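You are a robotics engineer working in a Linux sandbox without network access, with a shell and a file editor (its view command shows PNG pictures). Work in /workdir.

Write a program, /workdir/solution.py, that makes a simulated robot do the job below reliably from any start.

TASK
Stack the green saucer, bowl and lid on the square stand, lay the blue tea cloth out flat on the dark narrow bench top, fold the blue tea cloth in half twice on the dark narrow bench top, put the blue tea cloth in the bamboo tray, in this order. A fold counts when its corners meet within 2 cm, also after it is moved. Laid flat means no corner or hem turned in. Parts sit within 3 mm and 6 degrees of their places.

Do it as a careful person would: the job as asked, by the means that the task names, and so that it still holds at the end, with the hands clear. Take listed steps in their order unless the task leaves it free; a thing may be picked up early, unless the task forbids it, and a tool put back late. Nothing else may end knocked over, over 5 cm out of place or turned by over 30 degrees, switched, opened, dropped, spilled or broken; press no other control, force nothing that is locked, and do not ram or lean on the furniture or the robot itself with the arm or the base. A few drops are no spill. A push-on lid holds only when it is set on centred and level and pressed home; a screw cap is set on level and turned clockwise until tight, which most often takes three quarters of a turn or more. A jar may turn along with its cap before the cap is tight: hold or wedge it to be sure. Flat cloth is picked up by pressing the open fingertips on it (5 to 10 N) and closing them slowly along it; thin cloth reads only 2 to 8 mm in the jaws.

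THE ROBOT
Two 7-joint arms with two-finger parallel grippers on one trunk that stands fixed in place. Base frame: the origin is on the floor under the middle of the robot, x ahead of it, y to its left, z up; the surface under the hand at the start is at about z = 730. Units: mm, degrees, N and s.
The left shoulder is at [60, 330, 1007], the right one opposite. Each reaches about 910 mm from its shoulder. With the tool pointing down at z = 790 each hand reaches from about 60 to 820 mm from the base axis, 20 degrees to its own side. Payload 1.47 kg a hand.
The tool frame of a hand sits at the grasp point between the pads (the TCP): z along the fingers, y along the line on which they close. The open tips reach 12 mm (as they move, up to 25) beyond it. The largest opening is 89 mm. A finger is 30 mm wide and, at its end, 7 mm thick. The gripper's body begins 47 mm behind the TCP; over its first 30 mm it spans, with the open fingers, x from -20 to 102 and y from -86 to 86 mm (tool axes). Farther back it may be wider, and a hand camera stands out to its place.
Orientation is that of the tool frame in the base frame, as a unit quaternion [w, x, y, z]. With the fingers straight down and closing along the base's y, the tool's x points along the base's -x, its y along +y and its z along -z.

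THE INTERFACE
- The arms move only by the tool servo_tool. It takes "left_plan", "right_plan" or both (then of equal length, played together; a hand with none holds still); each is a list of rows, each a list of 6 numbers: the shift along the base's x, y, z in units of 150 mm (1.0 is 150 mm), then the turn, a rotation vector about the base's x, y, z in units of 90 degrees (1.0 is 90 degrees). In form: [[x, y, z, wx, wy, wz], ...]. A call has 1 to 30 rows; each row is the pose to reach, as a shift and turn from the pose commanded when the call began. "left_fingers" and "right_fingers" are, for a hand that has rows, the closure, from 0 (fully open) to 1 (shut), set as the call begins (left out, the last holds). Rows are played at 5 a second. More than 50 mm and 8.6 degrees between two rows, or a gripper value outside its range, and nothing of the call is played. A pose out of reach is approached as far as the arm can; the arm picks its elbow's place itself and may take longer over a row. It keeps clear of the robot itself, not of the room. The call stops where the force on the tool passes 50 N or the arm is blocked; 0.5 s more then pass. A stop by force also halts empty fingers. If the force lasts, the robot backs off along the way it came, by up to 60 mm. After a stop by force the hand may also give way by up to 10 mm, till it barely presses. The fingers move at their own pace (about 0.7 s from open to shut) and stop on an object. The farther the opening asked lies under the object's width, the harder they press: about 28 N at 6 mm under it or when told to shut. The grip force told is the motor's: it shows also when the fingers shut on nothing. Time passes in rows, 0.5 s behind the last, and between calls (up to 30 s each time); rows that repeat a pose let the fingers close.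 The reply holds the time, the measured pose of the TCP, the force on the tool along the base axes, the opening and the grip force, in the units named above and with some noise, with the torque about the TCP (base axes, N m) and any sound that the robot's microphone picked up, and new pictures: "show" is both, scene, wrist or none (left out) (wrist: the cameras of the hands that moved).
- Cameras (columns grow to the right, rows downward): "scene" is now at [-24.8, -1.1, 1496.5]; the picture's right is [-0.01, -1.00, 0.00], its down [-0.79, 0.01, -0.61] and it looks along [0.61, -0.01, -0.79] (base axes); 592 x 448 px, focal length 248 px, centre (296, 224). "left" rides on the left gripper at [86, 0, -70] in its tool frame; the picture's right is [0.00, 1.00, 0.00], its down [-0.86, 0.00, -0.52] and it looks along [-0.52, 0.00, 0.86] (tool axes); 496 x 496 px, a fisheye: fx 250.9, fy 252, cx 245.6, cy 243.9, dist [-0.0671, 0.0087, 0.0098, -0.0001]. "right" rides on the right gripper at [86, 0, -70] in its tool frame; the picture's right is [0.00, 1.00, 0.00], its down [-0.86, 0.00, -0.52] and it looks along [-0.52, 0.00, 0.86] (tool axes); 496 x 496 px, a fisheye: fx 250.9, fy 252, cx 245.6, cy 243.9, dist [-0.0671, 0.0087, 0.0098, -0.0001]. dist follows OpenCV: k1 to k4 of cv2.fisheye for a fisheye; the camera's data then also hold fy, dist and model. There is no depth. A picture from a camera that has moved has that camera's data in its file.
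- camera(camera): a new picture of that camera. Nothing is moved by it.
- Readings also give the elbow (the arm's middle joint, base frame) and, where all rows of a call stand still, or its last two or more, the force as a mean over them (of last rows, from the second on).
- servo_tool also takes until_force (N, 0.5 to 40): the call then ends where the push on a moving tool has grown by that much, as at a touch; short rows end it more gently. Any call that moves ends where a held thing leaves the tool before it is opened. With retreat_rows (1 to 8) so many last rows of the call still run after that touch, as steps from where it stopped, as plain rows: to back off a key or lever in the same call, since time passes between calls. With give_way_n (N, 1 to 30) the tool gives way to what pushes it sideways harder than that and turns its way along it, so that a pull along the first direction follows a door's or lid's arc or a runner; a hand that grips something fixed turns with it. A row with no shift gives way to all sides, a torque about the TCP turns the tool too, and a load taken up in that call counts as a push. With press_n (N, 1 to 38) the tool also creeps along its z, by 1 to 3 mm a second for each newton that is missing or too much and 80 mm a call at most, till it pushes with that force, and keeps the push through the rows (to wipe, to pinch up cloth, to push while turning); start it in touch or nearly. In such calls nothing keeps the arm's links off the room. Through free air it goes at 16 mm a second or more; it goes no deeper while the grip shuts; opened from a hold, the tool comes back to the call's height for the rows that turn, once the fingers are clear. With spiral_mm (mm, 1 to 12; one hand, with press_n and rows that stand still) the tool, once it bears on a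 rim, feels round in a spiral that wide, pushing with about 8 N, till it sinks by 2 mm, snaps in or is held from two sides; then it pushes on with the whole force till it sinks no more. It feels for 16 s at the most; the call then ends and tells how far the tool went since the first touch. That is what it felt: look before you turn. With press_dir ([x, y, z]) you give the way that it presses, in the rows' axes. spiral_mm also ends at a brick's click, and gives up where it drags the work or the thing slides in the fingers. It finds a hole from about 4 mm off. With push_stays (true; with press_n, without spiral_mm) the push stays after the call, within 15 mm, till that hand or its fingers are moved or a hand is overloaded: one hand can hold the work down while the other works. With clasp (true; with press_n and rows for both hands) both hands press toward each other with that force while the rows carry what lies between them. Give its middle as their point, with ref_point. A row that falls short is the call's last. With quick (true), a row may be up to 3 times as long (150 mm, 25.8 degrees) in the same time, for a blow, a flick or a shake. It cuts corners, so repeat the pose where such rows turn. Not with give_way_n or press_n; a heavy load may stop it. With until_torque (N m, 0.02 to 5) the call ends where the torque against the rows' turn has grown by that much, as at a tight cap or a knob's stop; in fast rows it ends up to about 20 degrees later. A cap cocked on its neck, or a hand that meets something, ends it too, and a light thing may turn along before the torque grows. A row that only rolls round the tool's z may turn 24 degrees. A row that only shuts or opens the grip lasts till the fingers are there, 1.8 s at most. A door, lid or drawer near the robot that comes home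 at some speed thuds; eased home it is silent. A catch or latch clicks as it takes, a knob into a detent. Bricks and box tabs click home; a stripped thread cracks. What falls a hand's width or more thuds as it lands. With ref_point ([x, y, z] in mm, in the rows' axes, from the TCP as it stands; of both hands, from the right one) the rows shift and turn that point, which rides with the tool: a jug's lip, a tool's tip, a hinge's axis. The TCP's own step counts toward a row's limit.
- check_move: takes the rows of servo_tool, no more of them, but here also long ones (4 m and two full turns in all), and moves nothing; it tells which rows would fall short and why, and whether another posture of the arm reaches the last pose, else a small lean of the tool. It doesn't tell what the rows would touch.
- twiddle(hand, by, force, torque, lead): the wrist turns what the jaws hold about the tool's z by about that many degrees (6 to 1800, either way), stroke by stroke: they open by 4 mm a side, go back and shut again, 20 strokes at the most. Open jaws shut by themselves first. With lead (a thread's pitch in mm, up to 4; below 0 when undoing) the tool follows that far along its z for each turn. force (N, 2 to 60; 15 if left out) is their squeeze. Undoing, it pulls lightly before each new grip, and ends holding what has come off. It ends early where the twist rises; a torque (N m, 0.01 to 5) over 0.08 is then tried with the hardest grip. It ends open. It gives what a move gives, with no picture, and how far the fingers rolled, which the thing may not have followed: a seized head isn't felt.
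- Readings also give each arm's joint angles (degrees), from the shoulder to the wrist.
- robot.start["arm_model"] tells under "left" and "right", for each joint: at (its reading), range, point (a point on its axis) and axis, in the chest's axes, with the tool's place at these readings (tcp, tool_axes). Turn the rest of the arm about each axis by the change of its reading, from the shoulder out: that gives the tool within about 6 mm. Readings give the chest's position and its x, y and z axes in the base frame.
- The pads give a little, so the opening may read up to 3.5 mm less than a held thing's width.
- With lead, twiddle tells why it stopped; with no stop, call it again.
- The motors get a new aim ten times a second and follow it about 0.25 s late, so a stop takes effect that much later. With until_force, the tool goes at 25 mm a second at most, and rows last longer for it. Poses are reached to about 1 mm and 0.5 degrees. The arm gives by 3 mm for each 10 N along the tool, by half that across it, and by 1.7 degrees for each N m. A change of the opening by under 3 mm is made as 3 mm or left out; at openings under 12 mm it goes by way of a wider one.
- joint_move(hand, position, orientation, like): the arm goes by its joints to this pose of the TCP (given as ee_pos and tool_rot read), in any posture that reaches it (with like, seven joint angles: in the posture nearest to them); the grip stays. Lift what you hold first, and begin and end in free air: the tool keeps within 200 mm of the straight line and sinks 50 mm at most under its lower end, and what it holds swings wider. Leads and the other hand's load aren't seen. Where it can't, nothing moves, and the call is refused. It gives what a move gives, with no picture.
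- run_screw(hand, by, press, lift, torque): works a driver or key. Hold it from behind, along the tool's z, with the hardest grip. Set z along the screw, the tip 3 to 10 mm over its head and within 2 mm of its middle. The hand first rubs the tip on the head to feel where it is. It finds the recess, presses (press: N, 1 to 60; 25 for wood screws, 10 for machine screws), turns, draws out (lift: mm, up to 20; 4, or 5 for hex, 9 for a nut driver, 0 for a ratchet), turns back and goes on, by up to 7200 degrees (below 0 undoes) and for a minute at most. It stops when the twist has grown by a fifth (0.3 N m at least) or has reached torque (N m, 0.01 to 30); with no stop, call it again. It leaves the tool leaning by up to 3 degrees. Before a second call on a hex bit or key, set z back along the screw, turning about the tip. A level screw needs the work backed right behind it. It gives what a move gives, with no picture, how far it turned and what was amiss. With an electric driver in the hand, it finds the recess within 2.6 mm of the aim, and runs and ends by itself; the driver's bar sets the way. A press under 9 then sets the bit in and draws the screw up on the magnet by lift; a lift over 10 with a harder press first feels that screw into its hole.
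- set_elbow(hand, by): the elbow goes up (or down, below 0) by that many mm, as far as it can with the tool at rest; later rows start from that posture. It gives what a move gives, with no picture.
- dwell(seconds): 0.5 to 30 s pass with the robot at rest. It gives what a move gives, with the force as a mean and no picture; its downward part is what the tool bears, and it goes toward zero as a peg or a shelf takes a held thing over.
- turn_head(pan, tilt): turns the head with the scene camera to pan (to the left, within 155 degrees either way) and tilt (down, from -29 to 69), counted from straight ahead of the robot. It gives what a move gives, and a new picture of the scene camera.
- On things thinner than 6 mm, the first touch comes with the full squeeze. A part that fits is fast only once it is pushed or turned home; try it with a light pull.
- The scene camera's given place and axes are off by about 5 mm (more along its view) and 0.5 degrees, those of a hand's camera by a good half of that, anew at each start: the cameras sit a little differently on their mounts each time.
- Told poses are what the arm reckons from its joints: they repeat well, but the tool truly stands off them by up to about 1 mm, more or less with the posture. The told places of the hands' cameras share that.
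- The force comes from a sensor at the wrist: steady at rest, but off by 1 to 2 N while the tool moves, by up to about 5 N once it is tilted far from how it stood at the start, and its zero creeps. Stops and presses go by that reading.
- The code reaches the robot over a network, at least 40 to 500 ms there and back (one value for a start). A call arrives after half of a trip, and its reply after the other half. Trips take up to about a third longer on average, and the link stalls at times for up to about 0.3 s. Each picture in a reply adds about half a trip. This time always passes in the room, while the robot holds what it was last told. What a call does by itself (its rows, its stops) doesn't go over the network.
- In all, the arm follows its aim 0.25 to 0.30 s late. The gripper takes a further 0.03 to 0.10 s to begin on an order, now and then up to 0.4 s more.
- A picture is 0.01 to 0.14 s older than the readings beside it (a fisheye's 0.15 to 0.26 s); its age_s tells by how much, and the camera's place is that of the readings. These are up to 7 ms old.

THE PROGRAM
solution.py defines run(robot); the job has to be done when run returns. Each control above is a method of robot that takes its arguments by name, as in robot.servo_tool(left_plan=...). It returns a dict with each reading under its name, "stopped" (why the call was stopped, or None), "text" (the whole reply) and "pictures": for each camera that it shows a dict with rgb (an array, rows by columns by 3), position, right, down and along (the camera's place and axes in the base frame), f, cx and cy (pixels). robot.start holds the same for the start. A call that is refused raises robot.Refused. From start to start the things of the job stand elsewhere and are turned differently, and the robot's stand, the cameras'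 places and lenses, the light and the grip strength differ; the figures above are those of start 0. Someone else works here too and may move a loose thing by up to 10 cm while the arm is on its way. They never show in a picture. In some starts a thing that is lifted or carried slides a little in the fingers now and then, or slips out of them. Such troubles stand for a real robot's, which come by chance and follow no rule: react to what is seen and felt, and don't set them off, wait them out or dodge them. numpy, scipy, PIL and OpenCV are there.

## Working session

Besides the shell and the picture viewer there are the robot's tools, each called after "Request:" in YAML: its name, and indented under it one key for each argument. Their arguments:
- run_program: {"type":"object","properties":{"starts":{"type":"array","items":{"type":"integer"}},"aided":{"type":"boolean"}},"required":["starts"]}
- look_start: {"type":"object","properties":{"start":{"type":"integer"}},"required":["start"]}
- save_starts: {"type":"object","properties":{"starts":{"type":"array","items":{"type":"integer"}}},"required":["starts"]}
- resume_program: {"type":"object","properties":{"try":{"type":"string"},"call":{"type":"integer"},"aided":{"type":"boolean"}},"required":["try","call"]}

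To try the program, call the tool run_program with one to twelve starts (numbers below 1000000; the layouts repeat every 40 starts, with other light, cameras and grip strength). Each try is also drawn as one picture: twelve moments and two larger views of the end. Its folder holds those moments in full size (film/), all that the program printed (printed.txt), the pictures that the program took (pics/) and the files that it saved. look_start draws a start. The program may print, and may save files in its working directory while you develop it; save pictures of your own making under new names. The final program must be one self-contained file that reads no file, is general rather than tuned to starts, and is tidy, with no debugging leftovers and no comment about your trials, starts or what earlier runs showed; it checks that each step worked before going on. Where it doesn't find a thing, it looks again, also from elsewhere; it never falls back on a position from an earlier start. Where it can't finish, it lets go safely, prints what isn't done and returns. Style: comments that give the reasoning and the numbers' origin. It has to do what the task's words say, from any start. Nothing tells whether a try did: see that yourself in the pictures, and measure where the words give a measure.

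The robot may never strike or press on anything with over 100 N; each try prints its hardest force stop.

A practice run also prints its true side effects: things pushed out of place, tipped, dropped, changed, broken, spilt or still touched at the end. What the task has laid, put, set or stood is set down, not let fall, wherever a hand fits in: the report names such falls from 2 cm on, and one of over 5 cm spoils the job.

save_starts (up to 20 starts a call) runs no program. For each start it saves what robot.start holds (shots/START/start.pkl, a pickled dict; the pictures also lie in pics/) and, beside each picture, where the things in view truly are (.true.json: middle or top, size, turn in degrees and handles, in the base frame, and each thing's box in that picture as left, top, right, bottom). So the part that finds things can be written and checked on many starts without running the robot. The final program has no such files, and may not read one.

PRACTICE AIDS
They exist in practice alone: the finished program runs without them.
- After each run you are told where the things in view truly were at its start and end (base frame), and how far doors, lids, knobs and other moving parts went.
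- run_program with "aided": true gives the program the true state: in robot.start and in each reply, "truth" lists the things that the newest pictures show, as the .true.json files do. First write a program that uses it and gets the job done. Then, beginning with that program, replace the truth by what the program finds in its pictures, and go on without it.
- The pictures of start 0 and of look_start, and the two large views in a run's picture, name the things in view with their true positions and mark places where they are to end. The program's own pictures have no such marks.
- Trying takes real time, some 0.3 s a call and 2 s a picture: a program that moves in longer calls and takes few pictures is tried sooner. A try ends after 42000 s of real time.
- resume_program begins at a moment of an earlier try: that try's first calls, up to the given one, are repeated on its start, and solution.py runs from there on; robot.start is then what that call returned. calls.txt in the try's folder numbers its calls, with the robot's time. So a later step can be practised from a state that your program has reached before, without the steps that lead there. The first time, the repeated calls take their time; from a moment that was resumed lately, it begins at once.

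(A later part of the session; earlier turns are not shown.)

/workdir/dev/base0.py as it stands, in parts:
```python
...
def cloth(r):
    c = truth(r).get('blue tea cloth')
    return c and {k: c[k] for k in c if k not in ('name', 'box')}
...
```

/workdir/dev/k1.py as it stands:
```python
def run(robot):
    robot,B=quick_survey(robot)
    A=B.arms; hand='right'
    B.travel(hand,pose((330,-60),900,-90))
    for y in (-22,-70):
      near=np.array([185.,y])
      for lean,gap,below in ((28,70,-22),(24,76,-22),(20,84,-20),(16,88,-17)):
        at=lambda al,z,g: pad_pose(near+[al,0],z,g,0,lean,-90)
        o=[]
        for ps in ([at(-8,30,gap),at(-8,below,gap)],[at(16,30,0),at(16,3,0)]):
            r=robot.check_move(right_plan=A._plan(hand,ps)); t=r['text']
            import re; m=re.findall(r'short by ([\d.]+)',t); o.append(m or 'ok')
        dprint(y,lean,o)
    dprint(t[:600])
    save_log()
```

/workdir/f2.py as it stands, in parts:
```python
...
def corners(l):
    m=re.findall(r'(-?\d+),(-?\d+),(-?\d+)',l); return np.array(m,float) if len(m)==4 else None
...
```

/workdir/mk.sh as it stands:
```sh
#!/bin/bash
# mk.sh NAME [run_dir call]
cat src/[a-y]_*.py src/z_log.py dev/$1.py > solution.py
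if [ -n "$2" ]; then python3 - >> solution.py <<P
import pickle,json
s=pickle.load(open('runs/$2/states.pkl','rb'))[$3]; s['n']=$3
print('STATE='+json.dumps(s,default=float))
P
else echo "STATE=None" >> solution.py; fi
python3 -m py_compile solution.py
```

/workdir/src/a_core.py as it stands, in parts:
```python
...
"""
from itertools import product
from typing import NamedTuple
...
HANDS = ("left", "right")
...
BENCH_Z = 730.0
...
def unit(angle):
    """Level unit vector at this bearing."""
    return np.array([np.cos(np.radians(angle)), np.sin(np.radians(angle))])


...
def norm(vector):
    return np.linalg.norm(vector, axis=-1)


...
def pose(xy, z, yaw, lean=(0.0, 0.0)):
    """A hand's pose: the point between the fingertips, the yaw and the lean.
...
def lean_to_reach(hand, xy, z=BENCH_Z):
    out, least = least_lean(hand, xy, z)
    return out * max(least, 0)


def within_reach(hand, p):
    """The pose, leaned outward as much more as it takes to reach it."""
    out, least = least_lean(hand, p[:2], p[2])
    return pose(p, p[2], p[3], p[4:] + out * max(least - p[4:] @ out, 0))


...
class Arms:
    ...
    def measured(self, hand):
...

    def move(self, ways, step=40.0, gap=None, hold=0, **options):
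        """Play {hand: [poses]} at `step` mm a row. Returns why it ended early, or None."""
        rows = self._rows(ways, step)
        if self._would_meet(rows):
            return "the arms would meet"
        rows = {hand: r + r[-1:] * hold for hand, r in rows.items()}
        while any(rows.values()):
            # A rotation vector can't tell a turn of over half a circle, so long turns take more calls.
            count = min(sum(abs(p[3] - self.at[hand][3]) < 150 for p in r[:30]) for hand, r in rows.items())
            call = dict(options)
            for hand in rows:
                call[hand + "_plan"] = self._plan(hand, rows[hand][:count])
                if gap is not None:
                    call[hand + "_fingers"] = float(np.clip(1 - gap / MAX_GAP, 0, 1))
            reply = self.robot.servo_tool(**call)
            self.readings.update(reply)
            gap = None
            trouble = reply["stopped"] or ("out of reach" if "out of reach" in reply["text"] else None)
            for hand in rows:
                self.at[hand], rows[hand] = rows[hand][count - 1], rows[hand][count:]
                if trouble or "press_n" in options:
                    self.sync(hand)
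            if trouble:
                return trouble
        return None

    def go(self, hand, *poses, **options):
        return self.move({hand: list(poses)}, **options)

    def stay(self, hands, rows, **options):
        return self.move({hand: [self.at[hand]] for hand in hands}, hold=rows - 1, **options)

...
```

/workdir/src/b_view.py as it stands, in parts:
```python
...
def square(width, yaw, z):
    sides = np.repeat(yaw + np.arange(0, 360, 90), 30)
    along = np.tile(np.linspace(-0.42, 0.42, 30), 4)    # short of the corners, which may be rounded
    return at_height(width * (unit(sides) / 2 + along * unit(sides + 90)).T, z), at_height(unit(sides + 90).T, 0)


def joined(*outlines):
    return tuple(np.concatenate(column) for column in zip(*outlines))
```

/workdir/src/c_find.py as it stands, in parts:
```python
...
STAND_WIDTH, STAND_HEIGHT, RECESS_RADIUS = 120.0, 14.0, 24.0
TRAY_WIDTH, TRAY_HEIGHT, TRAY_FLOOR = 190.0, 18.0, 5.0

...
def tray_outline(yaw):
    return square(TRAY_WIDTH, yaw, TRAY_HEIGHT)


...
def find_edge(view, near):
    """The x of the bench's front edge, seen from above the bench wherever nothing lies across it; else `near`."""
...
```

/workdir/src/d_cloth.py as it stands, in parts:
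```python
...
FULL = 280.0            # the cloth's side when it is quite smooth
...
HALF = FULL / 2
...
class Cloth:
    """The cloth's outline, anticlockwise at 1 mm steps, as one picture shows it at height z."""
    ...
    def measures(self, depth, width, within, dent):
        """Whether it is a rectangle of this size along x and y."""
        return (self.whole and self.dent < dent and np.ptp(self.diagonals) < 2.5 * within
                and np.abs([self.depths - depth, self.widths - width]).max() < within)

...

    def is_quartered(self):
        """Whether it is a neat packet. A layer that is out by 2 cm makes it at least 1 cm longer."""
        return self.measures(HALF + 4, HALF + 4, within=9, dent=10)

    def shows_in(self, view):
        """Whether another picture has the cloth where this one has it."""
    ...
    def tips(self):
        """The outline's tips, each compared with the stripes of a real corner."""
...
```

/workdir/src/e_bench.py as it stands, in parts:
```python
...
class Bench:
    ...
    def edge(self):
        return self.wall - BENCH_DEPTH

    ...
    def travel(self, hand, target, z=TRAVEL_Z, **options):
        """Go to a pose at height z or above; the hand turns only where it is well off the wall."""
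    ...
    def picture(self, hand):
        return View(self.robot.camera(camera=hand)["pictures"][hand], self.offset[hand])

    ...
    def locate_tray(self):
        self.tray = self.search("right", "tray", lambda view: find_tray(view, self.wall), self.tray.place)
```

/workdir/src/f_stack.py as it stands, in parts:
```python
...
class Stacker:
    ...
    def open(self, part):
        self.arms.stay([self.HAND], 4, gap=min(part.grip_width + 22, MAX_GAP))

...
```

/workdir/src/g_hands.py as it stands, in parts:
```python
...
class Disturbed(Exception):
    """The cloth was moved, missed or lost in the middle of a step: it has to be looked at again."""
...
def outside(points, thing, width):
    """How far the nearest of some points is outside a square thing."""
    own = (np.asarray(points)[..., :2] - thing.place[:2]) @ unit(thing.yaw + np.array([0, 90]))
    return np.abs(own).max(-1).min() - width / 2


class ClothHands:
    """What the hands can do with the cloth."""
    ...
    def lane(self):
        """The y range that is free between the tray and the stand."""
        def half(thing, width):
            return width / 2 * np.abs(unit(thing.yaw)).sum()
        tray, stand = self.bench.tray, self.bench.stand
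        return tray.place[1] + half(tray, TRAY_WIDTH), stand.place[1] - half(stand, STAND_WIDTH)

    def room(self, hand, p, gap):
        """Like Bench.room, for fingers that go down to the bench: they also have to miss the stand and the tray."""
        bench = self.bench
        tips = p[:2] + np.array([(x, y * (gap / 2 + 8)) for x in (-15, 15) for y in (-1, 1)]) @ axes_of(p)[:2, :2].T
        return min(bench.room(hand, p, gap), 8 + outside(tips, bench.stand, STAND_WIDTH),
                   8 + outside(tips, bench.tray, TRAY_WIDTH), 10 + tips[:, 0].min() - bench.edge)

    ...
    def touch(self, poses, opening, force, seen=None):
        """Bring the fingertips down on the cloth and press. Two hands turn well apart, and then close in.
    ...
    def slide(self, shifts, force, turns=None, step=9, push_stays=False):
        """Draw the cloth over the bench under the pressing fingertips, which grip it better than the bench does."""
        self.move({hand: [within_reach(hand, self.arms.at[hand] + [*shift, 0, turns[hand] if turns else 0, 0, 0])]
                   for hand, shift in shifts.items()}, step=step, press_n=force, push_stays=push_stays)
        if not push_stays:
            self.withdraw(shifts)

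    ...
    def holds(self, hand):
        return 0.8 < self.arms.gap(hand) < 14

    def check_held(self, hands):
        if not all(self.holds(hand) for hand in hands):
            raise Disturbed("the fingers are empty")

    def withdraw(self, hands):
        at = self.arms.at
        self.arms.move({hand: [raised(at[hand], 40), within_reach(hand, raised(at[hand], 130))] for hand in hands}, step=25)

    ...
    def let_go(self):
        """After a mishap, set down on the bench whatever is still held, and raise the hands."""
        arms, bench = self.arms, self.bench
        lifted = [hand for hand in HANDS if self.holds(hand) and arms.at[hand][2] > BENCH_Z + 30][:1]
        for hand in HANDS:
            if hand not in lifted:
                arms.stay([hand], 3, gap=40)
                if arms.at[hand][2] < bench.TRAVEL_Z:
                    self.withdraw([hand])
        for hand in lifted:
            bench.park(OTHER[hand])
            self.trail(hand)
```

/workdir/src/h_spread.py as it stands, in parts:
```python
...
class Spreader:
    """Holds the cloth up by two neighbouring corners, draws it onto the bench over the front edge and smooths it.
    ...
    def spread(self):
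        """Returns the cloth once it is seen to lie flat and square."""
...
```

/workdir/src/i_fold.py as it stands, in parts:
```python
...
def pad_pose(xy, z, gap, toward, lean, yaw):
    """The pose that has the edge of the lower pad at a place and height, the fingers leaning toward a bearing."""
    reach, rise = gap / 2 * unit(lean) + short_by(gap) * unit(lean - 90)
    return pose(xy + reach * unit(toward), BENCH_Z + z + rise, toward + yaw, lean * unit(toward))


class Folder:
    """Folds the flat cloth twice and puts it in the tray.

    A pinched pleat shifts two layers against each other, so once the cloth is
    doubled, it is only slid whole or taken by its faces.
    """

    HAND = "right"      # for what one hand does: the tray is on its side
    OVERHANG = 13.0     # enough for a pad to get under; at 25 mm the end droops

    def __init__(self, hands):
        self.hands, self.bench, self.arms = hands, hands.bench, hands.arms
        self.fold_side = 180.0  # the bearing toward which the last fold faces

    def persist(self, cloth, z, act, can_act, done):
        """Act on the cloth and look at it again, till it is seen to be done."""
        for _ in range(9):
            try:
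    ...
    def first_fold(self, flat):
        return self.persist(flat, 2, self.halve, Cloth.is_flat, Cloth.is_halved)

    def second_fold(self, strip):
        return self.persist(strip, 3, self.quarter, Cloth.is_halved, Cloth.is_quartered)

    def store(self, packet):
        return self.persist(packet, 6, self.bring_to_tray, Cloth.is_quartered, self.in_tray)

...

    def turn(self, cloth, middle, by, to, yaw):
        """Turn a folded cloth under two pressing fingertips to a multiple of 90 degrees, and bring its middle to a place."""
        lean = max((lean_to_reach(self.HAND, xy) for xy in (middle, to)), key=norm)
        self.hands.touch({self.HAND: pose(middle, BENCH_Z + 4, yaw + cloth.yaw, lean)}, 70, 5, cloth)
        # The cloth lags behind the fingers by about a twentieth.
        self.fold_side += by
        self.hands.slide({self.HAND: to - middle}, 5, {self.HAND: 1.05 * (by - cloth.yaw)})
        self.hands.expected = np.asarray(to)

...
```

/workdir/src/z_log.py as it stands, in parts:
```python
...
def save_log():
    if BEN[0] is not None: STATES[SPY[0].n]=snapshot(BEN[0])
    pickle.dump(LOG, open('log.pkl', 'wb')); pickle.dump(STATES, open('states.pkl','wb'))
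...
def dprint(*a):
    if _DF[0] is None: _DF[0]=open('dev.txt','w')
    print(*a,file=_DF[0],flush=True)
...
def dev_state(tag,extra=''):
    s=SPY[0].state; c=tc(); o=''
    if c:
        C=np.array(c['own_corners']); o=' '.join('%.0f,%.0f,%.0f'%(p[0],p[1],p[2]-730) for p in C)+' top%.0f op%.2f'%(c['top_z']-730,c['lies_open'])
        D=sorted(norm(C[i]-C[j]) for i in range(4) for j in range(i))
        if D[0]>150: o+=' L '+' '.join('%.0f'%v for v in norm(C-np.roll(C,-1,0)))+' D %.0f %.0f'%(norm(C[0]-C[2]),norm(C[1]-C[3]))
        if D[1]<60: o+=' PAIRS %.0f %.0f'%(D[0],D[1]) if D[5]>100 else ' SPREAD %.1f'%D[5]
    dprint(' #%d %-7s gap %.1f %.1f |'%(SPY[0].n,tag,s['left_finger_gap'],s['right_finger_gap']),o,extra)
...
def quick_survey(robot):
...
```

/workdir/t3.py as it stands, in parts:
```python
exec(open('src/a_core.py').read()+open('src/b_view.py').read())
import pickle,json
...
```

```bash
cd /workdir; rm -rf src_old4; cp -r src src_old4; python3 - <<'E'
def sub(p,a,b):
    s=open(p).read(); assert a in s,(p,a); open(p,'w').write(s.replace(a,b))
sub('src/c_find.py','''TRAY_WIDTH, TRAY_HEIGHT, TRAY_FLOOR = 190.0, 18.0, 5.0''','''TRAY_WIDTH, TRAY_INSIDE, TRAY_HEIGHT = 190.0, 180.0, 18.0''')
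sub('src/c_find.py','''    return square(TRAY_WIDTH, yaw, TRAY_HEIGHT)''','''    """Both edges of the rim: either one alone would be mistaken for the other."""
    return joined(square(TRAY_WIDTH, yaw, TRAY_HEIGHT), square(TRAY_INSIDE, yaw, TRAY_HEIGHT))''')
sub('src/a_core.py','''from itertools import product''','''import re
from itertools import product''')
sub('src/a_core.py','''            trouble = reply["stopped"] or ("out of reach" if "out of reach" in reply["text"] else None)
            for hand in rows:
                self.at[hand], rows[hand] = rows[hand][count - 1], rows[hand][count:]
                if trouble or "press_n" in options:
''','''            trouble = reply["stopped"] or ("out of reach" if self._fell_short(reply, rows, count) else None)
            for hand in rows:
                self.at[hand], rows[hand] = rows[hand][count - 1], rows[hand][count:]
                if trouble or "press_n" in options:
''')
sub('src/a_core.py','''    def move(self, ways, step=40.0''','''    def _fell_short(self, reply, rows, count):
        """Whether a call's end was out of reach, or a row on the way by more than a finger's thickness."""
        if "out of reach" not in reply["text"]:
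            return False
        missed = max(norm((self.measured(hand) - r[count - 1])[:3]) for hand, r in rows.items())
        return missed > 3 or max(map(float, re.findall(r"short by ([\\d.]+) mm", reply["text"])), default=99) > 12

    def move(self, ways, step=40.0''')
sub('src/g_hands.py','''    """How far the nearest of some points is outside a square thing."""
    own = (np.asarray(points)[..., :2] - thing.place[:2]) @ unit(thing.yaw + np.array([0, 90]))
    return np.abs(own).max(-1).min() - width / 2''','''    """How far each of some points is outside a square thing."""
    return np.abs((points - thing.place[:2]) @ unit(thing.yaw + np.array([0, 90]))).max(-1) - width / 2''')
sub('src/g_hands.py','''they also have to miss the stand and the tray."""''','''they also have to miss the stand and the tray's rim."""''')
sub('src/g_hands.py','''        return min(bench.room(hand, p, gap), 8 + outside(tips, bench.stand, STAND_WIDTH),
                   8 + outside(tips, bench.tray, TRAY_WIDTH), 10 + tips[:, 0].min() - bench.edge)''','''        rim = max(outside(tips, bench.tray, TRAY_WIDTH).min(), -outside(tips, bench.tray, TRAY_INSIDE).max())
        return min(bench.room(hand, p, gap), 8 + outside(tips, bench.stand, STAND_WIDTH).min(), 8 + rim,
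                   10 + tips[:, 0].min() - bench.edge)''')
sub('src/g_hands.py','''        lifted = [hand for hand in HANDS if self.holds(hand) and arms.at[hand][2] > BENCH_Z + 30][:1]
''','''        # Let go near the front edge, a cloth that hangs over it would slide to the floor.
        lifted = [hand for hand in HANDS if self.holds(hand)
                  and (arms.at[hand][2] > BENCH_Z + 30 or arms.at[hand][0] < bench.edge + 110)][:1]
''')
sub('src/d_cloth.py','''        """Whether it is a neat packet. A layer that is out by 2 cm makes it at least 1 cm longer."""
        return self.measures(HALF + 4, HALF + 4, within=9, dent=10)''','''        """Whether it is a neat packet. A layer that is out by 2 cm makes it at least 1 cm longer."""
        return self.measures(HALF + 4 - self.overhang, HALF + 4, within=9, dent=10)''') if 0 else None
p='src/i_fold.py'; s=open(p).read()
a=s.index('    def turn(self, cloth')
s=s[:a]+'''    def shove(self, cloth, middle, to, by=0):
        """Bring a folded cloth's middle to a place under two pressing fingertips, square to the bench and turned so much."""
        lean = max((lean_to_reach(self.HAND, xy) for xy in (middle, to)), key=norm)
        self.hands.touch({self.HAND: pose(middle, BENCH_Z + 4, cloth.yaw - 270 - by, lean)}, 70, 5, cloth)
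        self.to_turn = 0
        # The cloth lags behind the fingers by about a twentieth.
        self.hands.slide({self.HAND: to - middle}, 5, {self.HAND: 1.05 * (by - cloth.yaw)})
        self.hands.expected = np.asarray(to)

    def overhangs(self, cloth, length, by):
        """Whether a folded cloth is turned as it should be and reaches so far over the front edge. If not, shoves it there."""
        x = find_edge(cloth.view, self.bench.edge) - by + length / 2
        middle = cloth.corners[1:3].mean(0) - length / 2 * unit(cloth.yaw)
        dprint('   over %.1f yaw %.1f' % (x - middle[0] + by, cloth.yaw))  # DEV
        right, left = self.hands.lane()
        if self.to_turn:
            self.shove(cloth, cloth.corners.mean(0), (x, (right + left) / 2 - 10), self.to_turn)
        elif abs(middle[0] - x) > 3 or abs(cloth.yaw) > 3.5:
            self.shove(cloth, middle, (x, np.clip(middle[1], right + 90, left - 120)))
        else:
            return True
        return False

    def take_end(self, cloth, length, overhang, yaw):
        """Take the overhanging end by its faces. Returns the hand's pose as a function of the distance from that end."""
        hand, hands, arms, ahead = self.HAND, self.hands, self.arms, cloth.yaw
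        near = cloth.corners[1:3].mean(0) - length * unit(ahead)
        # The lean brings one pad below the bench's top while the other is still above it. Where the bench is near
        # the robot's body, there is only room to lean less and to close higher up.
        lean, closing = (np.interp(self.bench.edge, (205, 255), ends) for ends in ((14, 28), (18, 3)))
        wide, slope = 86, np.tan(np.radians(lean))
        below = max(5 - wide * unit(lean)[1], -22)

        def at(along, z, gap=wide, lean=lean):
            return within_reach(hand, pad_pose(near + along * unit(ahead), z, gap, ahead, lean, yaw))

        if self.bench.travel(hand, at(-9 - 50 * slope, 60), z=820, gap=wide):
            raise Disturbed("the hand did not get to the front edge")
        if not cloth.shows_in(self.bench.picture(hand)):
            raise Disturbed("the cloth was moved")
        arms.go(hand, at(-9, 10), at(-12 + (10 - below) * slope, below), step=8, hold=1)
        arms.go(hand, at(overhang + 2, below), step=3, until_force=3)
        under = min((arms.measured(hand) - at(0, 0))[:2] @ unit(ahead) - 1, overhang)
        hands.move({hand: [at(under, below), at(under + 2, 2), at(overhang + 8, closing)]}, step=6, hold=1)
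        dev_state('up%.0f' % under); self.bench.picture(hand)  # DEV
        # The jaws are quicker than the arm: closed in one go, the lower pad would push the end over.
        for gap in np.linspace(wide, 14, 6)[1:]:
            arms.go(hand, at(overhang + 8, closing, gap), gap=gap, hold=1)
        arms.stay([hand], 3, gap=0)
        dev_state('shut')  # DEV
        hands.check_held([hand])
        return at

    def quarter(self, strip):
        """Lay the strip along x with its near end over the front edge; once it lies so, carry that end to the other."""
        hand, hands = self.HAND, self.hands
        self.to_turn = -90 * (strip.widths.mean() > strip.depths.mean())
        # 13 mm is enough for a pad to get under; at 25 mm the open end droops.
        if not self.overhangs(strip, FULL, 13):
            return
        at = self.take_end(strip, FULL, 13, -90)
        # The end lies down 28 mm beyond the fingertips. A way down steeper than 45 degrees would roll the fold too far.
        last = FULL - 28
        hands.move({hand: [at(40, 55, 0, 22), at(last - 70, 55, 0, 0), at(last, 11, 0, -10)]}, step=11, hold=1)
        dev_state('over', 'moved end %.1f lean %s' % (at(last, 0, 0)[0], self.arms.at[hand][4:]))  # DEV
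        self.arms.stay([hand], 3, gap=40)
        hands.withdraw([hand])
        hands.expected = strip.corners[1:3].mean(0) - HALF / 2 * unit(strip.yaw)
        self.to_turn = -90      # that brings the first fold to the front

    def in_tray(self, packet):
        self.bench.locate_tray()
        dprint('   out of tray %.0f' % outside(packet.outline, self.bench.tray, TRAY_INSIDE).max())  # DEV
        return packet.is_quartered() and outside(packet.outline, self.bench.tray, TRAY_INSIDE).max() < 1

    def bring_to_tray(self, packet):
        """Take the packet by its first fold and trail it over the tray's rim.

        Held there, neither fold can roll, and the dragging draws all four layers straight."""
        hand, hands, tray, rim = self.HAND, self.hands, self.bench.tray.place[:2], self.hands.lane()[0]
        if packet.middle[1] < rim:
            return self.shove(packet, packet.corners.mean(0), tray)
        if not self.overhangs(packet, HALF, 20):
            return
        at = self.take_end(packet, HALF, 20, -270)

        def trailing(y, z, gap=0, lean=35):
            return within_reach(hand, pad_pose(np.array([tray[0], y]), z, gap, 90, lean, -270))

        last = tray[1] - 45     # the packet's middle ends up so far behind the fingertips
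        hands.move({hand: [at(50, 90, 0), at(100, 160, 0, 10)]}, step=15)
        dev_state('hang')  # DEV
        hands.check_held([hand])
        stops = [(rim + 170, 160), (rim + 150, 115), (rim + 95, 60), (rim + 45, 40), (rim - 30, 40), (rim - 90, 28), (last, 16)]
        hands.move({hand: [trailing(y, z) for y, z in stops]}, step=12, hold=1)
        dev_state('in')  # DEV
        hands.move({hand: [trailing(last, 16, 24)]}, gap=24, hold=2)
        hands.move({hand: [trailing(last - 30, 40, 24), trailing(last, 130, 24, lean=0)]}, step=15)
        hands.expected = tray
'''
s=s.replace('''    OVERHANG = 13.0     # enough for a pad to get under; at 25 mm the end droops
''','')
s=s.replace('''        self.fold_side = 180.0  # the bearing toward which the last fold faces''','''        self.to_turn = 0        # degrees by which the folded cloth has still to be turned''')
s=s.replace("self.bring_to_tray, Cloth.is_quartered, self.in_tray","self.bring_to_tray, Cloth.is_packet, self.in_tray")
open(p,'w').write(s)
sub('src/d_cloth.py','''    def is_quartered(self):''','''    def is_packet(self):
        """Whether it is still folded twice, though it may overhang the front edge."""
        return self.measures(HALF - 8, HALF + 4, within=24, dent=14)

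    def is_quartered(self):''')
E
grep -n "TRAY_FLOOR\|outside(" src/*.py | cut -c1-120
cat > dev/f1.py <<'E'
MAXLAYS=4
def run(robot):
    t0=_time.time()
    robot,B=quick_survey(robot)
    H=ClothHands(B); S=Spreader(H); F=Folder(H)
    dprint('STACKED #%d edge %.0f lane %.0f %.0f .'%(robot.n,B.edge,*H.lane()))
    Cloth.is_quartered=lambda s: s.measures(HALF+4,HALF+4,within=18,dent=20)
    try: F.store(F.second_fold(F.first_fold(S.spread())))
    except (Failed,Disturbed,Spoilt) as e: print('FAILED',repr(e))
    finally: dev_state('END','real %.0f'%(_time.time()-t0)); save_log()
E
./mk.sh f1
```

```text
src/g_hands.py:18:def outside(points, thing, width):
src/g_hands.py:42:        rim = max(outside(tips, bench.tray, TRAY_WIDTH).min(), -outside(tips, bench.tray, TRAY_INSIDE)
src/g_hands.py:43:        return min(bench.room(hand, p, gap), 8 + outside(tips, bench.stand, STAND_WIDTH).min(), 8 + ri
src/i_fold.py:144:        dprint('   out of tray %.0f' % outside(packet.outline, self.bench.tray, TRAY_INSIDE).max())  #
src/i_fold.py:145:        return packet.is_quartered() and outside(packet.outline, self.bench.tray, TRAY_INSIDE).max() <
```

Request:
run_program:
  starts: [1,83,28,19,49,45,66,105,95,98]
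  aided: true

```text
start 1: the program ran to its end; ended at 2071 s after 703 calls; force stops 0; side effects: none; picture: runs/074_start1/film.png
truly, at the start (base frame, mm): square brewing stand middle [482.0, 231.0, 737.0], turned -56.0 degrees; green saucer middle [543.0, 388.0, 739.0], turned 115.0 degrees; brewing bowl middle [338.0, 314.0, 753.0], turned 161.0 degrees; brewing bowl lid middle [320.0, 195.0, 743.0], turned -113.0 degrees; blue tea cloth middle [406.0, 15.0, 746.0], its own corners [[394.0, -30.0, 731.0], [380.0, 67.0, 732.0], [483.0, 100.0, 731.0], [424.0, -120.0, 731.0]], 35% lying open; dark narrow bench top top [424.0, -265.0, 730.0], turned -90.0 degrees; cloth tray top [400.0, -255.0, 735.0], turned -90.0 degrees; bamboo tray middle [400.0, -255.0, 739.0], turned -90.0 degrees
truly, at the end (base frame, mm): square brewing stand middle [482.0, 231.0, 737.0], turned -56.0 degrees; green saucer middle [543.0, 388.0, 739.0], turned 115.0 degrees; brewing bowl middle [338.0, 314.0, 753.0], turned 161.0 degrees; brewing bowl lid middle [320.0, 195.0, 743.0], turned -113.0 degrees; blue tea cloth middle [320.0, -1.0, 738.0], its own corners [[169.0, -9.0, 688.0], [318.0, 8.0, 731.0], [498.0, 33.0, 731.0], [299.0, 54.0, 746.0]], 41% lying open; dark narrow bench top top [424.0, -265.0, 730.0], turned -90.0 degrees; cloth tray top [400.0, -255.0, 735.0], turned -90.0 degrees; upper lantern storey middle [310.0, -455.0, 750.0], turned -90.0 degrees; large lantern roof middle [435.0, -500.0, 753.0], turned -90.0 degrees; finished pagoda lantern middle [578.0, -530.0, 869.0], turned -90.0 degrees; bamboo tray middle [400.0, -255.0, 739.0], turned -90.0 degrees; lantern floor middle [310.0, -555.0, 745.0], turned -90.0 degrees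; lantern plinth middle [440.0, -680.0, 748.0], turned -90.0 degrees; frog finial middle [300.0, -670.0, 746.0], turned -90.0 degrees
Spreading the cloth: out of reach; looking again.
Spreading the cloth: out of reach; looking again.
Spreading the cloth: out of reach; looking again.
Spreading the cloth: out of reach; looking again.
Spreading the cloth: out of reach; looking again.
Spreading the cloth: the arms would meet; looking again.
Spreading the cloth: the arms would meet; looking again.
Spreading the cloth: out of reach; looking again.
Spreading the cloth: the arms would meet; looking again.
Spreading the cloth: out of reach; looking again.
Spreading the cloth: the fingers are empty; looking again.
Spreading the cloth: the fingers are empty; looking again.
Spreading the cloth: the fingers are empty; looking again.
Spreading the cloth: the arms would meet; looking again.
Spreading the cloth: out of reach; looking again.
Spreading the cloth: out of reach; looking again.
Spreading the cloth: out of reach; looking again.
Spreading the cloth: out of reach; looking again.
Spreading the cloth: out of reach; looking again.
Spreading the cloth: out of reach; looking again.
Spreading the cloth: out of reach; looking again.
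Spreading the cloth: the arms would meet; looking again.
Spreading the cloth: out of reach; looking again.
Spreading the cloth: out of reach; looking again.
Spreading the cloth: out of reach; looking again.
Spreading the cloth: out of reach; looking again.
FAILED Failed('the cloth could not be laid flat')

start 83: the program ran to its end; ended at 1908 s after 686 calls; force stops 0; side effects: none; picture: runs/074_start83/film.png
truly, at the start (base frame, mm): square brewing stand middle [500.0, 214.0, 737.0], turned 87.0 degrees; green saucer middle [555.0, 359.0, 739.0], turned -66.0 degrees; brewing bowl middle [322.0, 198.0, 753.0], turned 87.0 degrees; brewing bowl lid middle [343.0, 411.0, 743.0], turned 29.0 degrees; blue tea cloth middle [510.0, 43.0, 748.0], its own corners [[496.0, -15.0, 731.0], [488.0, 99.0, 731.0], [565.0, 134.0, 731.0], [536.0, -85.0, 731.0]], 32% lying open; dark narrow bench top top [424.0, -265.0, 730.0], turned -90.0 degrees; cloth tray top [400.0, -255.0, 735.0], turned -90.0 degrees; bamboo tray middle [400.0, -255.0, 739.0], turned -90.0 degrees
truly, at the end (base frame, mm): square brewing stand middle [500.0, 214.0, 737.0], turned 87.0 degrees; green saucer middle [555.0, 359.0, 739.0], turned -66.0 degrees; brewing bowl middle [322.0, 198.0, 753.0], turned 87.0 degrees; brewing bowl lid middle [343.0, 411.0, 743.0], turned 29.0 degrees; blue tea cloth middle [334.0, -18.0, 741.0], its own corners [[277.0, 16.0, 731.0], [216.0, 45.0, 736.0], [256.0, -37.0, 733.0], [459.0, 9.0, 731.0]], 35% lying open; dark narrow bench top top [424.0, -265.0, 730.0], turned -90.0 degrees; cloth tray top [400.0, -255.0, 735.0], turned -90.0 degrees; upper lantern storey middle [310.0, -455.0, 750.0], turned -90.0 degrees;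 large lantern roof middle [435.0, -500.0, 753.0], turned -90.0 degrees; finished pagoda lantern middle [578.0, -530.0, 869.0], turned -90.0 degrees; bamboo tray middle [400.0, -255.0, 739.0], turned -90.0 degrees; lantern floor middle [310.0, -555.0, 745.0], turned -90.0 degrees; lantern plinth middle [440.0, -680.0, 748.0], turned -90.0 degrees; frog finial middle [300.0, -670.0, 746.0], turned -90.0 degrees
Spreading the cloth: out of reach; looking again.
Spreading the cloth: the arms would meet; looking again.
Spreading the cloth: out of reach; looking again.
Spreading the cloth: out of reach; looking again.
Spreading the cloth: out of reach; looking again.
Spreading the cloth: out of reach; looking again.
Spreading the cloth: out of reach; looking again.
Spreading the cloth: out of reach; looking again.
Spreading the cloth: out of reach; looking again.
Spreading the cloth: out of reach; looking again.
Spreading the cloth: out of reach; looking again.
Spreading the cloth: the arms would meet; looking again.
Spreading the cloth: the arms would meet; looking again.
Spreading the cloth: the arms would meet; looking again.
Spreading the cloth: out of reach; looking again.
Spreading the cloth: out of reach; looking again.
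Spreading the cloth: out of reach; looking again.
Spreading the cloth: out of reach; looking again.
Spreading the cloth: the arms would meet; looking again.
Spreading the cloth: the fingers are empty; looking again.
Spreading the cloth: out of reach; looking again.
Spreading the cloth: out of reach; looking again.
FAILED Failed('the cloth could not be laid flat')

start 28: the program ran to its end; ended at 1338 s after 499 calls; force stops 0; side effects: cloth tray was pushed out of place; picture: runs/074_start28/film.png
truly, at the start (base frame, mm): square brewing stand middle [609.0, 201.0, 737.0], turned -91.0 degrees; green saucer middle [582.0, 374.0, 739.0], turned -70.0 degrees; brewing bowl middle [359.0, 417.0, 753.0], turned -128.0 degrees; brewing bowl lid middle [356.0, 217.0, 743.0], turned -105.0 degrees; blue tea cloth middle [485.0, 44.0, 747.0], its own corners [[496.0, 1.0, 731.0], [459.0, 94.0, 732.0], [512.0, 139.0, 731.0], [547.0, -81.0, 731.0]], 32% lying open; dark narrow bench top top [524.0, -265.0, 730.0], turned -90.0 degrees; cloth tray top [500.0, -255.0, 735.0], turned -90.0 degrees; bamboo tray middle [500.0, -255.0, 739.0], turned -90.0 degrees
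truly, at the end (base frame, mm): square brewing stand middle [609.0, 201.0, 737.0], turned -91.0 degrees; green saucer middle [582.0, 374.0, 739.0], turned -70.0 degrees; brewing bowl middle [359.0, 417.0, 753.0], turned -128.0 degrees; brewing bowl lid middle [356.0, 217.0, 743.0], turned -105.0 degrees; blue tea cloth middle [463.0, -10.0, 738.0], its own corners [[532.0, 119.0, 739.0], [365.0, -59.0, 756.0], [526.0, -148.0, 731.0], [484.0, 2.0, 731.0]], 35% lying open; dark narrow bench top top [524.0, -265.0, 730.0], turned -90.0 degrees; cloth tray top [557.0, -277.0, 735.0], turned -127.0 degrees; upper lantern storey middle [410.0, -455.0, 750.0], turned -90.0 degrees; lantern floor middle [410.0, -555.0, 745.0], turned -90.0 degrees; large lantern roof middle [535.0, -500.0, 753.0], turned -90.0 degrees; bamboo tray middle [557.0, -277.0, 739.0], turned -127.0 degrees; finished pagoda lantern middle [678.0, -530.0, 869.0], turned -90.0 degrees; frog finial middle [400.0, -670.0, 746.0], turned -90.0 degrees; lantern plinth middle [540.0, -680.0, 748.0], turned -90.0 degrees
Spreading the cloth: out of reach; looking again.
Spreading the cloth: out of reach; looking again.
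Spreading the cloth: the fingers are empty; looking again.
Spreading the cloth: the fingers are empty; looking again.
Spreading the cloth: the fingers are empty; looking again.
Spreading the cloth: the fingers are empty; looking again.
Spreading the cloth: the fingers are empty; looking again.
Spreading the cloth: the fingers are empty; looking again.
Spreading the cloth: out of reach; looking again.
Spreading the cloth: the fingers are empty; looking again.
Spreading the cloth: the arms would meet; looking again.
Spreading the cloth: out of reach; looking again.
Spreading the cloth: out of reach; looking again.
Spreading the cloth: the arms would meet; looking again.
FAILED Failed('dev bound')

start 19: the program ran to its end; ended at 408 s after 182 calls; force stops 0; side effects: none; picture: runs/074_start19/film.png
truly, at the start (base frame, mm): square brewing stand middle [527.0, 270.0, 737.0], turned 154.0 degrees; green saucer middle [593.0, 427.0, 739.0], turned -41.0 degrees; brewing bowl middle [472.0, 437.0, 753.0], turned -167.0 degrees; brewing bowl lid middle [387.0, 337.0, 743.0], turned -55.0 degrees; blue tea cloth middle [616.0, 57.0, 747.0], its own corners [[601.0, 7.0, 731.0], [590.0, 117.0, 731.0], [721.0, 119.0, 731.0], [605.0, -67.0, 731.0]], 33% lying open; dark narrow bench top top [574.0, -215.0, 730.0], turned -90.0 degrees; cloth tray top [550.0, -205.0, 735.0], turned -90.0 degrees; bamboo tray middle [550.0, -205.0, 739.0], turned -90.0 degrees; upper lantern storey middle [460.0, -405.0, 750.0], turned -90.0 degrees
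truly, at the end (base frame, mm): square brewing stand middle [527.0, 270.0, 737.0], turned 154.0 degrees; green saucer middle [593.0, 427.0, 739.0], turned -41.0 degrees; brewing bowl middle [472.0, 437.0, 753.0], turned -167.0 degrees; brewing bowl lid middle [387.0, 337.0, 743.0], turned -55.0 degrees; blue tea cloth middle [548.0, -204.0, 738.0], its own corners [[609.0, -142.0, 738.0], [617.0, -141.0, 737.0], [620.0, -140.0, 736.0], [604.0, -141.0, 739.0]], 27% lying open; dark narrow bench top top [574.0, -215.0, 730.0], turned -90.0 degrees; cloth tray top [550.0, -205.0, 735.0], turned -90.0 degrees; bamboo tray middle [550.0, -205.0, 739.0], turned -90.0 degrees; upper lantern storey middle [460.0, -405.0, 750.0], turned -90.0 degrees; large lantern roof middle [585.0, -450.0, 753.0], turned -90.0 degrees; finished pagoda lantern middle [728.0, -480.0, 869.0], turned -90.0 degrees; lantern floor middle [460.0, -505.0, 745.0], turned -90.0 degrees; lotus bud middle [477.0, 763.0, 796.0], turned -90.0 degrees; small pink petal middle [338.0, 747.0, 769.0], turned 0.0 degrees

start 49: the program ran to its end; ended at 513 s after 224 calls; force stops 0; side effects: none; picture: runs/074_start49/film.png
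truly, at the start (base frame, mm): square brewing stand middle [678.0, 211.0, 737.0], turned 95.0 degrees; green saucer middle [724.0, 374.0, 739.0], turned -124.0 degrees; brewing bowl middle [523.0, 362.0, 753.0], turned 172.0 degrees; brewing bowl lid middle [522.0, 214.0, 743.0], turned 133.0 degrees; blue tea cloth middle [675.0, 5.0, 747.0], its own corners [[670.0, -41.0, 731.0], [666.0, 62.0, 731.0], [746.0, 94.0, 731.0], [693.0, -123.0, 731.0]], 31% lying open; dark narrow bench top top [624.0, -265.0, 730.0], turned -90.0 degrees; cloth tray top [600.0, -255.0, 735.0], turned -90.0 degrees; bamboo tray middle [600.0, -255.0, 739.0], turned -90.0 degrees; upper lantern storey middle [510.0, -455.0, 750.0], turned -90.0 degrees
truly, at the end (base frame, mm): square brewing stand middle [678.0, 211.0, 737.0], turned 95.0 degrees; green saucer middle [724.0, 374.0, 739.0], turned -124.0 degrees; brewing bowl middle [523.0, 362.0, 753.0], turned 172.0 degrees; brewing bowl lid middle [522.0, 214.0, 743.0], turned 133.0 degrees; blue tea cloth middle [599.0, -263.0, 738.0], its own corners [[664.0, -334.0, 741.0], [655.0, -333.0, 741.0], [663.0, -319.0, 736.0], [668.0, -323.0, 736.0]], 28% lying open; dark narrow bench top top [624.0, -265.0, 730.0], turned -90.0 degrees; cloth tray top [600.0, -255.0, 735.0], turned -90.0 degrees; bamboo tray middle [600.0, -255.0, 739.0], turned -90.0 degrees; upper lantern storey middle [510.0, -455.0, 750.0], turned -90.0 degrees; large lantern roof middle [635.0, -500.0, 753.0], turned -90.0 degrees; finished pagoda lantern middle [778.0, -530.0, 869.0], turned -90.0 degrees; lantern floor middle [510.0, -555.0, 745.0], turned -90.0 degrees; small pink petal middle [388.0, 697.0, 769.0], turned 0.0 degrees; lotus bud middle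 [527.0, 713.0, 796.0], turned -90.0 degrees; small pink petal middle [458.0, 731.0, 769.0], turned 0.0 degrees; small pink petal middle [388.0, 765.0, 769.0], turned 0.0 degrees
Folding the cloth: stopped in row 3 (right hand): the held thing left the tool; the commanded pose is now the measured one; looking again.

start 45: the program ran to its end; ended at 1019 s after 408 calls; force stops 0; side effects: none; picture: runs/074_start45/film.png
truly, at the start (base frame, mm): square brewing stand middle [564.0, 241.0, 737.0], turned 133.0 degrees; green saucer middle [523.0, 412.0, 739.0], turned -14.0 degrees; brewing bowl middle [396.0, 398.0, 753.0], turned -38.0 degrees; brewing bowl lid middle [372.0, 276.0, 743.0], turned -160.0 degrees; blue tea cloth middle [547.0, -3.0, 748.0], its own corners [[526.0, -46.0, 733.0], [513.0, 74.0, 731.0], [614.0, 91.0, 731.0], [568.0, -135.0, 731.0]], 35% lying open; dark narrow bench top top [524.0, -265.0, 730.0], turned -90.0 degrees; cloth tray top [500.0, -255.0, 735.0], turned -90.0 degrees; bamboo tray middle [500.0, -255.0, 739.0], turned -90.0 degrees; upper lantern storey middle [410.0, -455.0, 750.0], turned -90.0 degrees; large lantern roof middle [535.0, -500.0, 753.0], turned -90.0 degrees
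truly, at the end (base frame, mm): square brewing stand middle [564.0, 241.0, 737.0], turned 133.0 degrees; green saucer middle [523.0, 412.0, 739.0], turned -14.0 degrees; brewing bowl middle [396.0, 398.0, 753.0], turned -38.0 degrees; brewing bowl lid middle [372.0, 276.0, 743.0], turned -160.0 degrees; blue tea cloth middle [495.0, 1.0, 736.0], its own corners [[369.0, -3.0, 736.0], [559.0, 151.0, 744.0], [385.0, 4.0, 731.0], [520.0, -124.0, 732.0]], 45% lying open; dark narrow bench top top [524.0, -265.0, 730.0], turned -90.0 degrees; cloth tray top [500.0, -258.0, 735.0], turned -91.0 degrees; upper lantern storey middle [410.0, -455.0, 750.0], turned -90.0 degrees; bamboo tray middle [500.0, -258.0, 739.0], turned -91.0 degrees; lantern floor middle [410.0, -555.0, 745.0], turned -90.0 degrees; large lantern roof middle [535.0, -500.0, 753.0], turned -90.0 degrees; finished pagoda lantern middle [677.0, -530.0, 869.0], turned -90.0 degrees; frog finial middle [400.0, -670.0, 746.0], turned -90.0 degrees; lantern plinth middle [539.0, -680.0, 748.0], turned -90.0 degrees
Spreading the cloth: out of reach; looking again.
Spreading the cloth: the arms would meet; looking again.
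Spreading the cloth: the arms would meet; looking again.
Spreading the cloth: out of reach; looking again.
FAILED Failed('dev bound')

start 66: the program ran to its end; ended at 436 s after 181 calls; force stops 0; side effects: none; picture: runs/074_start66/film.png
truly, at the start (base frame, mm): square brewing stand middle [527.0, 237.0, 737.0], turned -25.0 degrees; green saucer middle [516.0, 398.0, 739.0], turned -3.0 degrees; brewing bowl middle [370.0, 355.0, 753.0], turned -131.0 degrees; brewing bowl lid middle [369.0, 236.0, 743.0], turned 155.0 degrees; blue tea cloth middle [608.0, -6.0, 747.0], its own corners [[617.0, -41.0, 731.0], [588.0, 43.0, 731.0], [650.0, 89.0, 731.0], [660.0, -137.0, 731.0]], 33% lying open; dark narrow bench top top [524.0, -265.0, 730.0], turned -90.0 degrees; cloth tray top [500.0, -255.0, 735.0], turned -90.0 degrees; bamboo tray middle [500.0, -255.0, 739.0], turned -90.0 degrees; upper lantern storey middle [410.0, -455.0, 750.0], turned -90.0 degrees; large lantern roof middle [535.0, -500.0, 753.0], turned -90.0 degrees
truly, at the end (base frame, mm): square brewing stand middle [527.0, 237.0, 737.0], turned -25.0 degrees; green saucer middle [516.0, 398.0, 739.0], turned -3.0 degrees; brewing bowl middle [370.0, 355.0, 753.0], turned -131.0 degrees; brewing bowl lid middle [369.0, 236.0, 743.0], turned 155.0 degrees; blue tea cloth middle [496.0, -259.0, 738.0], its own corners [[565.0, -194.0, 736.0], [555.0, -194.0, 736.0], [558.0, -197.0, 739.0], [561.0, -196.0, 737.0]], 25% lying open; dark narrow bench top top [524.0, -265.0, 730.0], turned -90.0 degrees; cloth tray top [500.0, -255.0, 735.0], turned -90.0 degrees; bamboo tray middle [500.0, -255.0, 739.0], turned -90.0 degrees; upper lantern storey middle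 [410.0, -455.0, 750.0], turned -90.0 degrees; large lantern roof middle [535.0, -500.0, 753.0], turned -90.0 degrees; finished pagoda lantern middle [677.0, -530.0, 869.0], turned -90.0 degrees; lantern floor middle [410.0, -555.0, 745.0], turned -90.0 degrees; lotus bud middle [427.0, 712.0, 796.0], turned -90.0 degrees; small pink petal middle [288.0, 697.0, 769.0], turned 0.0 degrees; small pink petal middle [358.0, 731.0, 769.0], turned 0.0 degrees

start 105: the program ran to its end; ended at 452 s after 190 calls; force stops 0; side effects: none; picture: runs/074_start105/film.png
truly, at the start (base frame, mm): square brewing stand middle [643.0, 291.0, 737.0], turned -74.0 degrees; green saucer middle [651.0, 436.0, 739.0], turned 49.0 degrees; brewing bowl middle [482.0, 400.0, 753.0], turned 155.0 degrees; brewing bowl lid middle [401.0, 215.0, 743.0], turned 89.0 degrees; blue tea cloth middle [575.0, 66.0, 747.0], its own corners [[541.0, 10.0, 731.0], [537.0, 121.0, 731.0], [647.0, 158.0, 731.0], [604.0, -65.0, 731.0]], 35% lying open; dark narrow bench top top [574.0, -215.0, 730.0], turned -90.0 degrees; cloth tray top [550.0, -205.0, 735.0], turned -90.0 degrees; small pink petal middle [338.0, 747.0, 769.0], turned 0.0 degrees; lotus bud middle [477.0, 763.0, 796.0], turned -90.0 degrees; small pink petal middle [338.0, 815.0, 769.0], turned 0.0 degrees; small pink petal middle [408.0, 781.0, 769.0], turned 0.0 degrees; small pink petal middle [408.0, 849.0, 769.0], turned 0.0 degrees; petal rack middle [403.0, 815.0, 740.0], turned -90.0 degrees; small pink petal middle [338.0, 883.0, 769.0], turned 0.0 degrees; bamboo tray middle [550.0, -205.0, 739.0], turned -90.0 degrees; seed pod middle [478.0, 875.0, 771.0], turned 90.0 degrees
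truly, at the end (base frame, mm): square brewing stand middle [643.0, 291.0, 737.0], turned -74.0 degrees; green saucer middle [651.0, 436.0, 739.0], turned 49.0 degrees; brewing bowl middle [482.0, 400.0, 753.0], turned 155.0 degrees; brewing bowl lid middle [403.0, 222.0, 743.0], turned 90.0 degrees; blue tea cloth middle [545.0, -207.0, 738.0], its own corners [[602.0, -146.0, 749.0], [601.0, -145.0, 748.0], [612.0, -144.0, 737.0], [607.0, -136.0, 739.0]], 26% lying open; dark narrow bench top top [574.0, -215.0, 730.0], turned -90.0 degrees; cloth tray top [550.0, -205.0, 735.0], turned -90.0 degrees; bamboo tray middle [550.0, -205.0, 739.0], turned -90.0 degrees; upper lantern storey middle [460.0, -405.0, 750.0], turned -90.0 degrees; large lantern roof middle [585.0, -450.0, 753.0], turned -90.0 degrees; finished pagoda lantern middle [728.0, -480.0, 869.0], turned -90.0 degrees; lantern floor middle [460.0, -505.0, 745.0], turned -90.0 degrees; lotus bud middle [477.0, 763.0, 796.0], turned -90.0 degrees; small pink petal middle [338.0, 747.0, 769.0], turned 0.0 degrees

start 95: the program ran to its end; ended at 497 s after 232 calls; force stops 0; side effects: none; picture: runs/074_start95/film.png
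truly, at the start (base frame, mm): square brewing stand middle [668.0, 264.0, 737.0], turned 115.0 degrees; green saucer middle [585.0, 410.0, 739.0], turned 95.0 degrees; brewing bowl middle [476.0, 384.0, 753.0], turned -146.0 degrees; brewing bowl lid middle [521.0, 192.0, 743.0], turned -59.0 degrees; blue tea cloth middle [637.0, 70.0, 746.0], its own corners [[643.0, 26.0, 731.0], [615.0, 132.0, 731.0], [674.0, 167.0, 731.0], [681.0, -58.0, 731.0]], 32% lying open; dark narrow bench top top [624.0, -265.0, 730.0], turned -90.0 degrees; cloth tray top [600.0, -255.0, 735.0], turned -90.0 degrees; bamboo tray middle [600.0, -255.0, 739.0], turned -90.0 degrees; upper lantern storey middle [510.0, -455.0, 750.0], turned -90.0 degrees
truly, at the end (base frame, mm): square brewing stand middle [668.0, 264.0, 737.0], turned 115.0 degrees; green saucer middle [585.0, 410.0, 739.0], turned 95.0 degrees; brewing bowl middle [476.0, 384.0, 753.0], turned -146.0 degrees; brewing bowl lid middle [521.0, 192.0, 743.0], turned -59.0 degrees; blue tea cloth middle [596.0, -256.0, 738.0], its own corners [[670.0, -191.0, 736.0], [661.0, -190.0, 736.0], [655.0, -195.0, 741.0], [659.0, -194.0, 740.0]], 27% lying open; dark narrow bench top top [624.0, -265.0, 730.0], turned -90.0 degrees; cloth tray top [600.0, -255.0, 735.0], turned -90.0 degrees; bamboo tray middle [600.0, -255.0, 739.0], turned -90.0 degrees; upper lantern storey middle [510.0, -455.0, 750.0], turned -90.0 degrees; large lantern roof middle [635.0, -500.0, 753.0], turned -90.0 degrees; finished pagoda lantern middle [778.0, -530.0, 869.0], turned -90.0 degrees; lantern floor middle [510.0, -555.0, 745.0], turned -90.0 degrees; small pink petal middle [388.0, 697.0, 769.0], turned 0.0 degrees; lotus bud middle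 [527.0, 713.0, 796.0], turned -90.0 degrees; small pink petal middle [458.0, 731.0, 769.0], turned 0.0 degrees; small pink petal middle [388.0, 765.0, 769.0], turned 0.0 degrees

start 98: the program ran to its end; ended at 365 s after 159 calls; force stops 0; side effects: none; picture: runs/074_start98/film.png
truly, at the start (base frame, mm): square brewing stand middle [717.0, 272.0, 737.0], turned 72.0 degrees; green saucer middle [683.0, 423.0, 739.0], turned -141.0 degrees; brewing bowl middle [520.0, 422.0, 753.0], turned 111.0 degrees; brewing bowl lid middle [483.0, 314.0, 743.0], turned 177.0 degrees; blue tea cloth middle [661.0, 57.0, 746.0], its own corners [[624.0, 13.0, 731.0], [641.0, 123.0, 731.0], [756.0, 125.0, 731.0], [667.0, -68.0, 731.0]], 32% lying open; dark narrow bench top top [624.0, -215.0, 730.0], turned -90.0 degrees; cloth tray top [600.0, -205.0, 735.0], turned -90.0 degrees; bamboo tray middle [600.0, -205.0, 739.0], turned -90.0 degrees
truly, at the end (base frame, mm): square brewing stand middle [717.0, 272.0, 737.0], turned 72.0 degrees; green saucer middle [683.0, 423.0, 739.0], turned -141.0 degrees; brewing bowl middle [520.0, 422.0, 753.0], turned 111.0 degrees; brewing bowl lid middle [483.0, 314.0, 743.0], turned 177.0 degrees; blue tea cloth middle [600.0, -205.0, 738.0], its own corners [[669.0, -141.0, 737.0], [664.0, -140.0, 737.0], [669.0, -140.0, 736.0], [655.0, -139.0, 738.0]], 27% lying open; dark narrow bench top top [624.0, -215.0, 730.0], turned -90.0 degrees; cloth tray top [600.0, -205.0, 735.0], turned -90.0 degrees; bamboo tray middle [600.0, -205.0, 739.0], turned -90.0 degrees; upper lantern storey middle [510.0, -405.0, 750.0], turned -90.0 degrees; large lantern roof middle [635.0, -450.0, 753.0],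 turned -90.0 degrees; finished pagoda lantern middle [777.0, -480.0, 869.0], turned -90.0 degrees; lantern floor middle [510.0, -505.0, 745.0], turned -90.0 degrees; small pink petal middle [388.0, 747.0, 769.0], turned 0.0 degrees; lotus bud middle [527.0, 762.0, 796.0], turned -90.0 degrees
```

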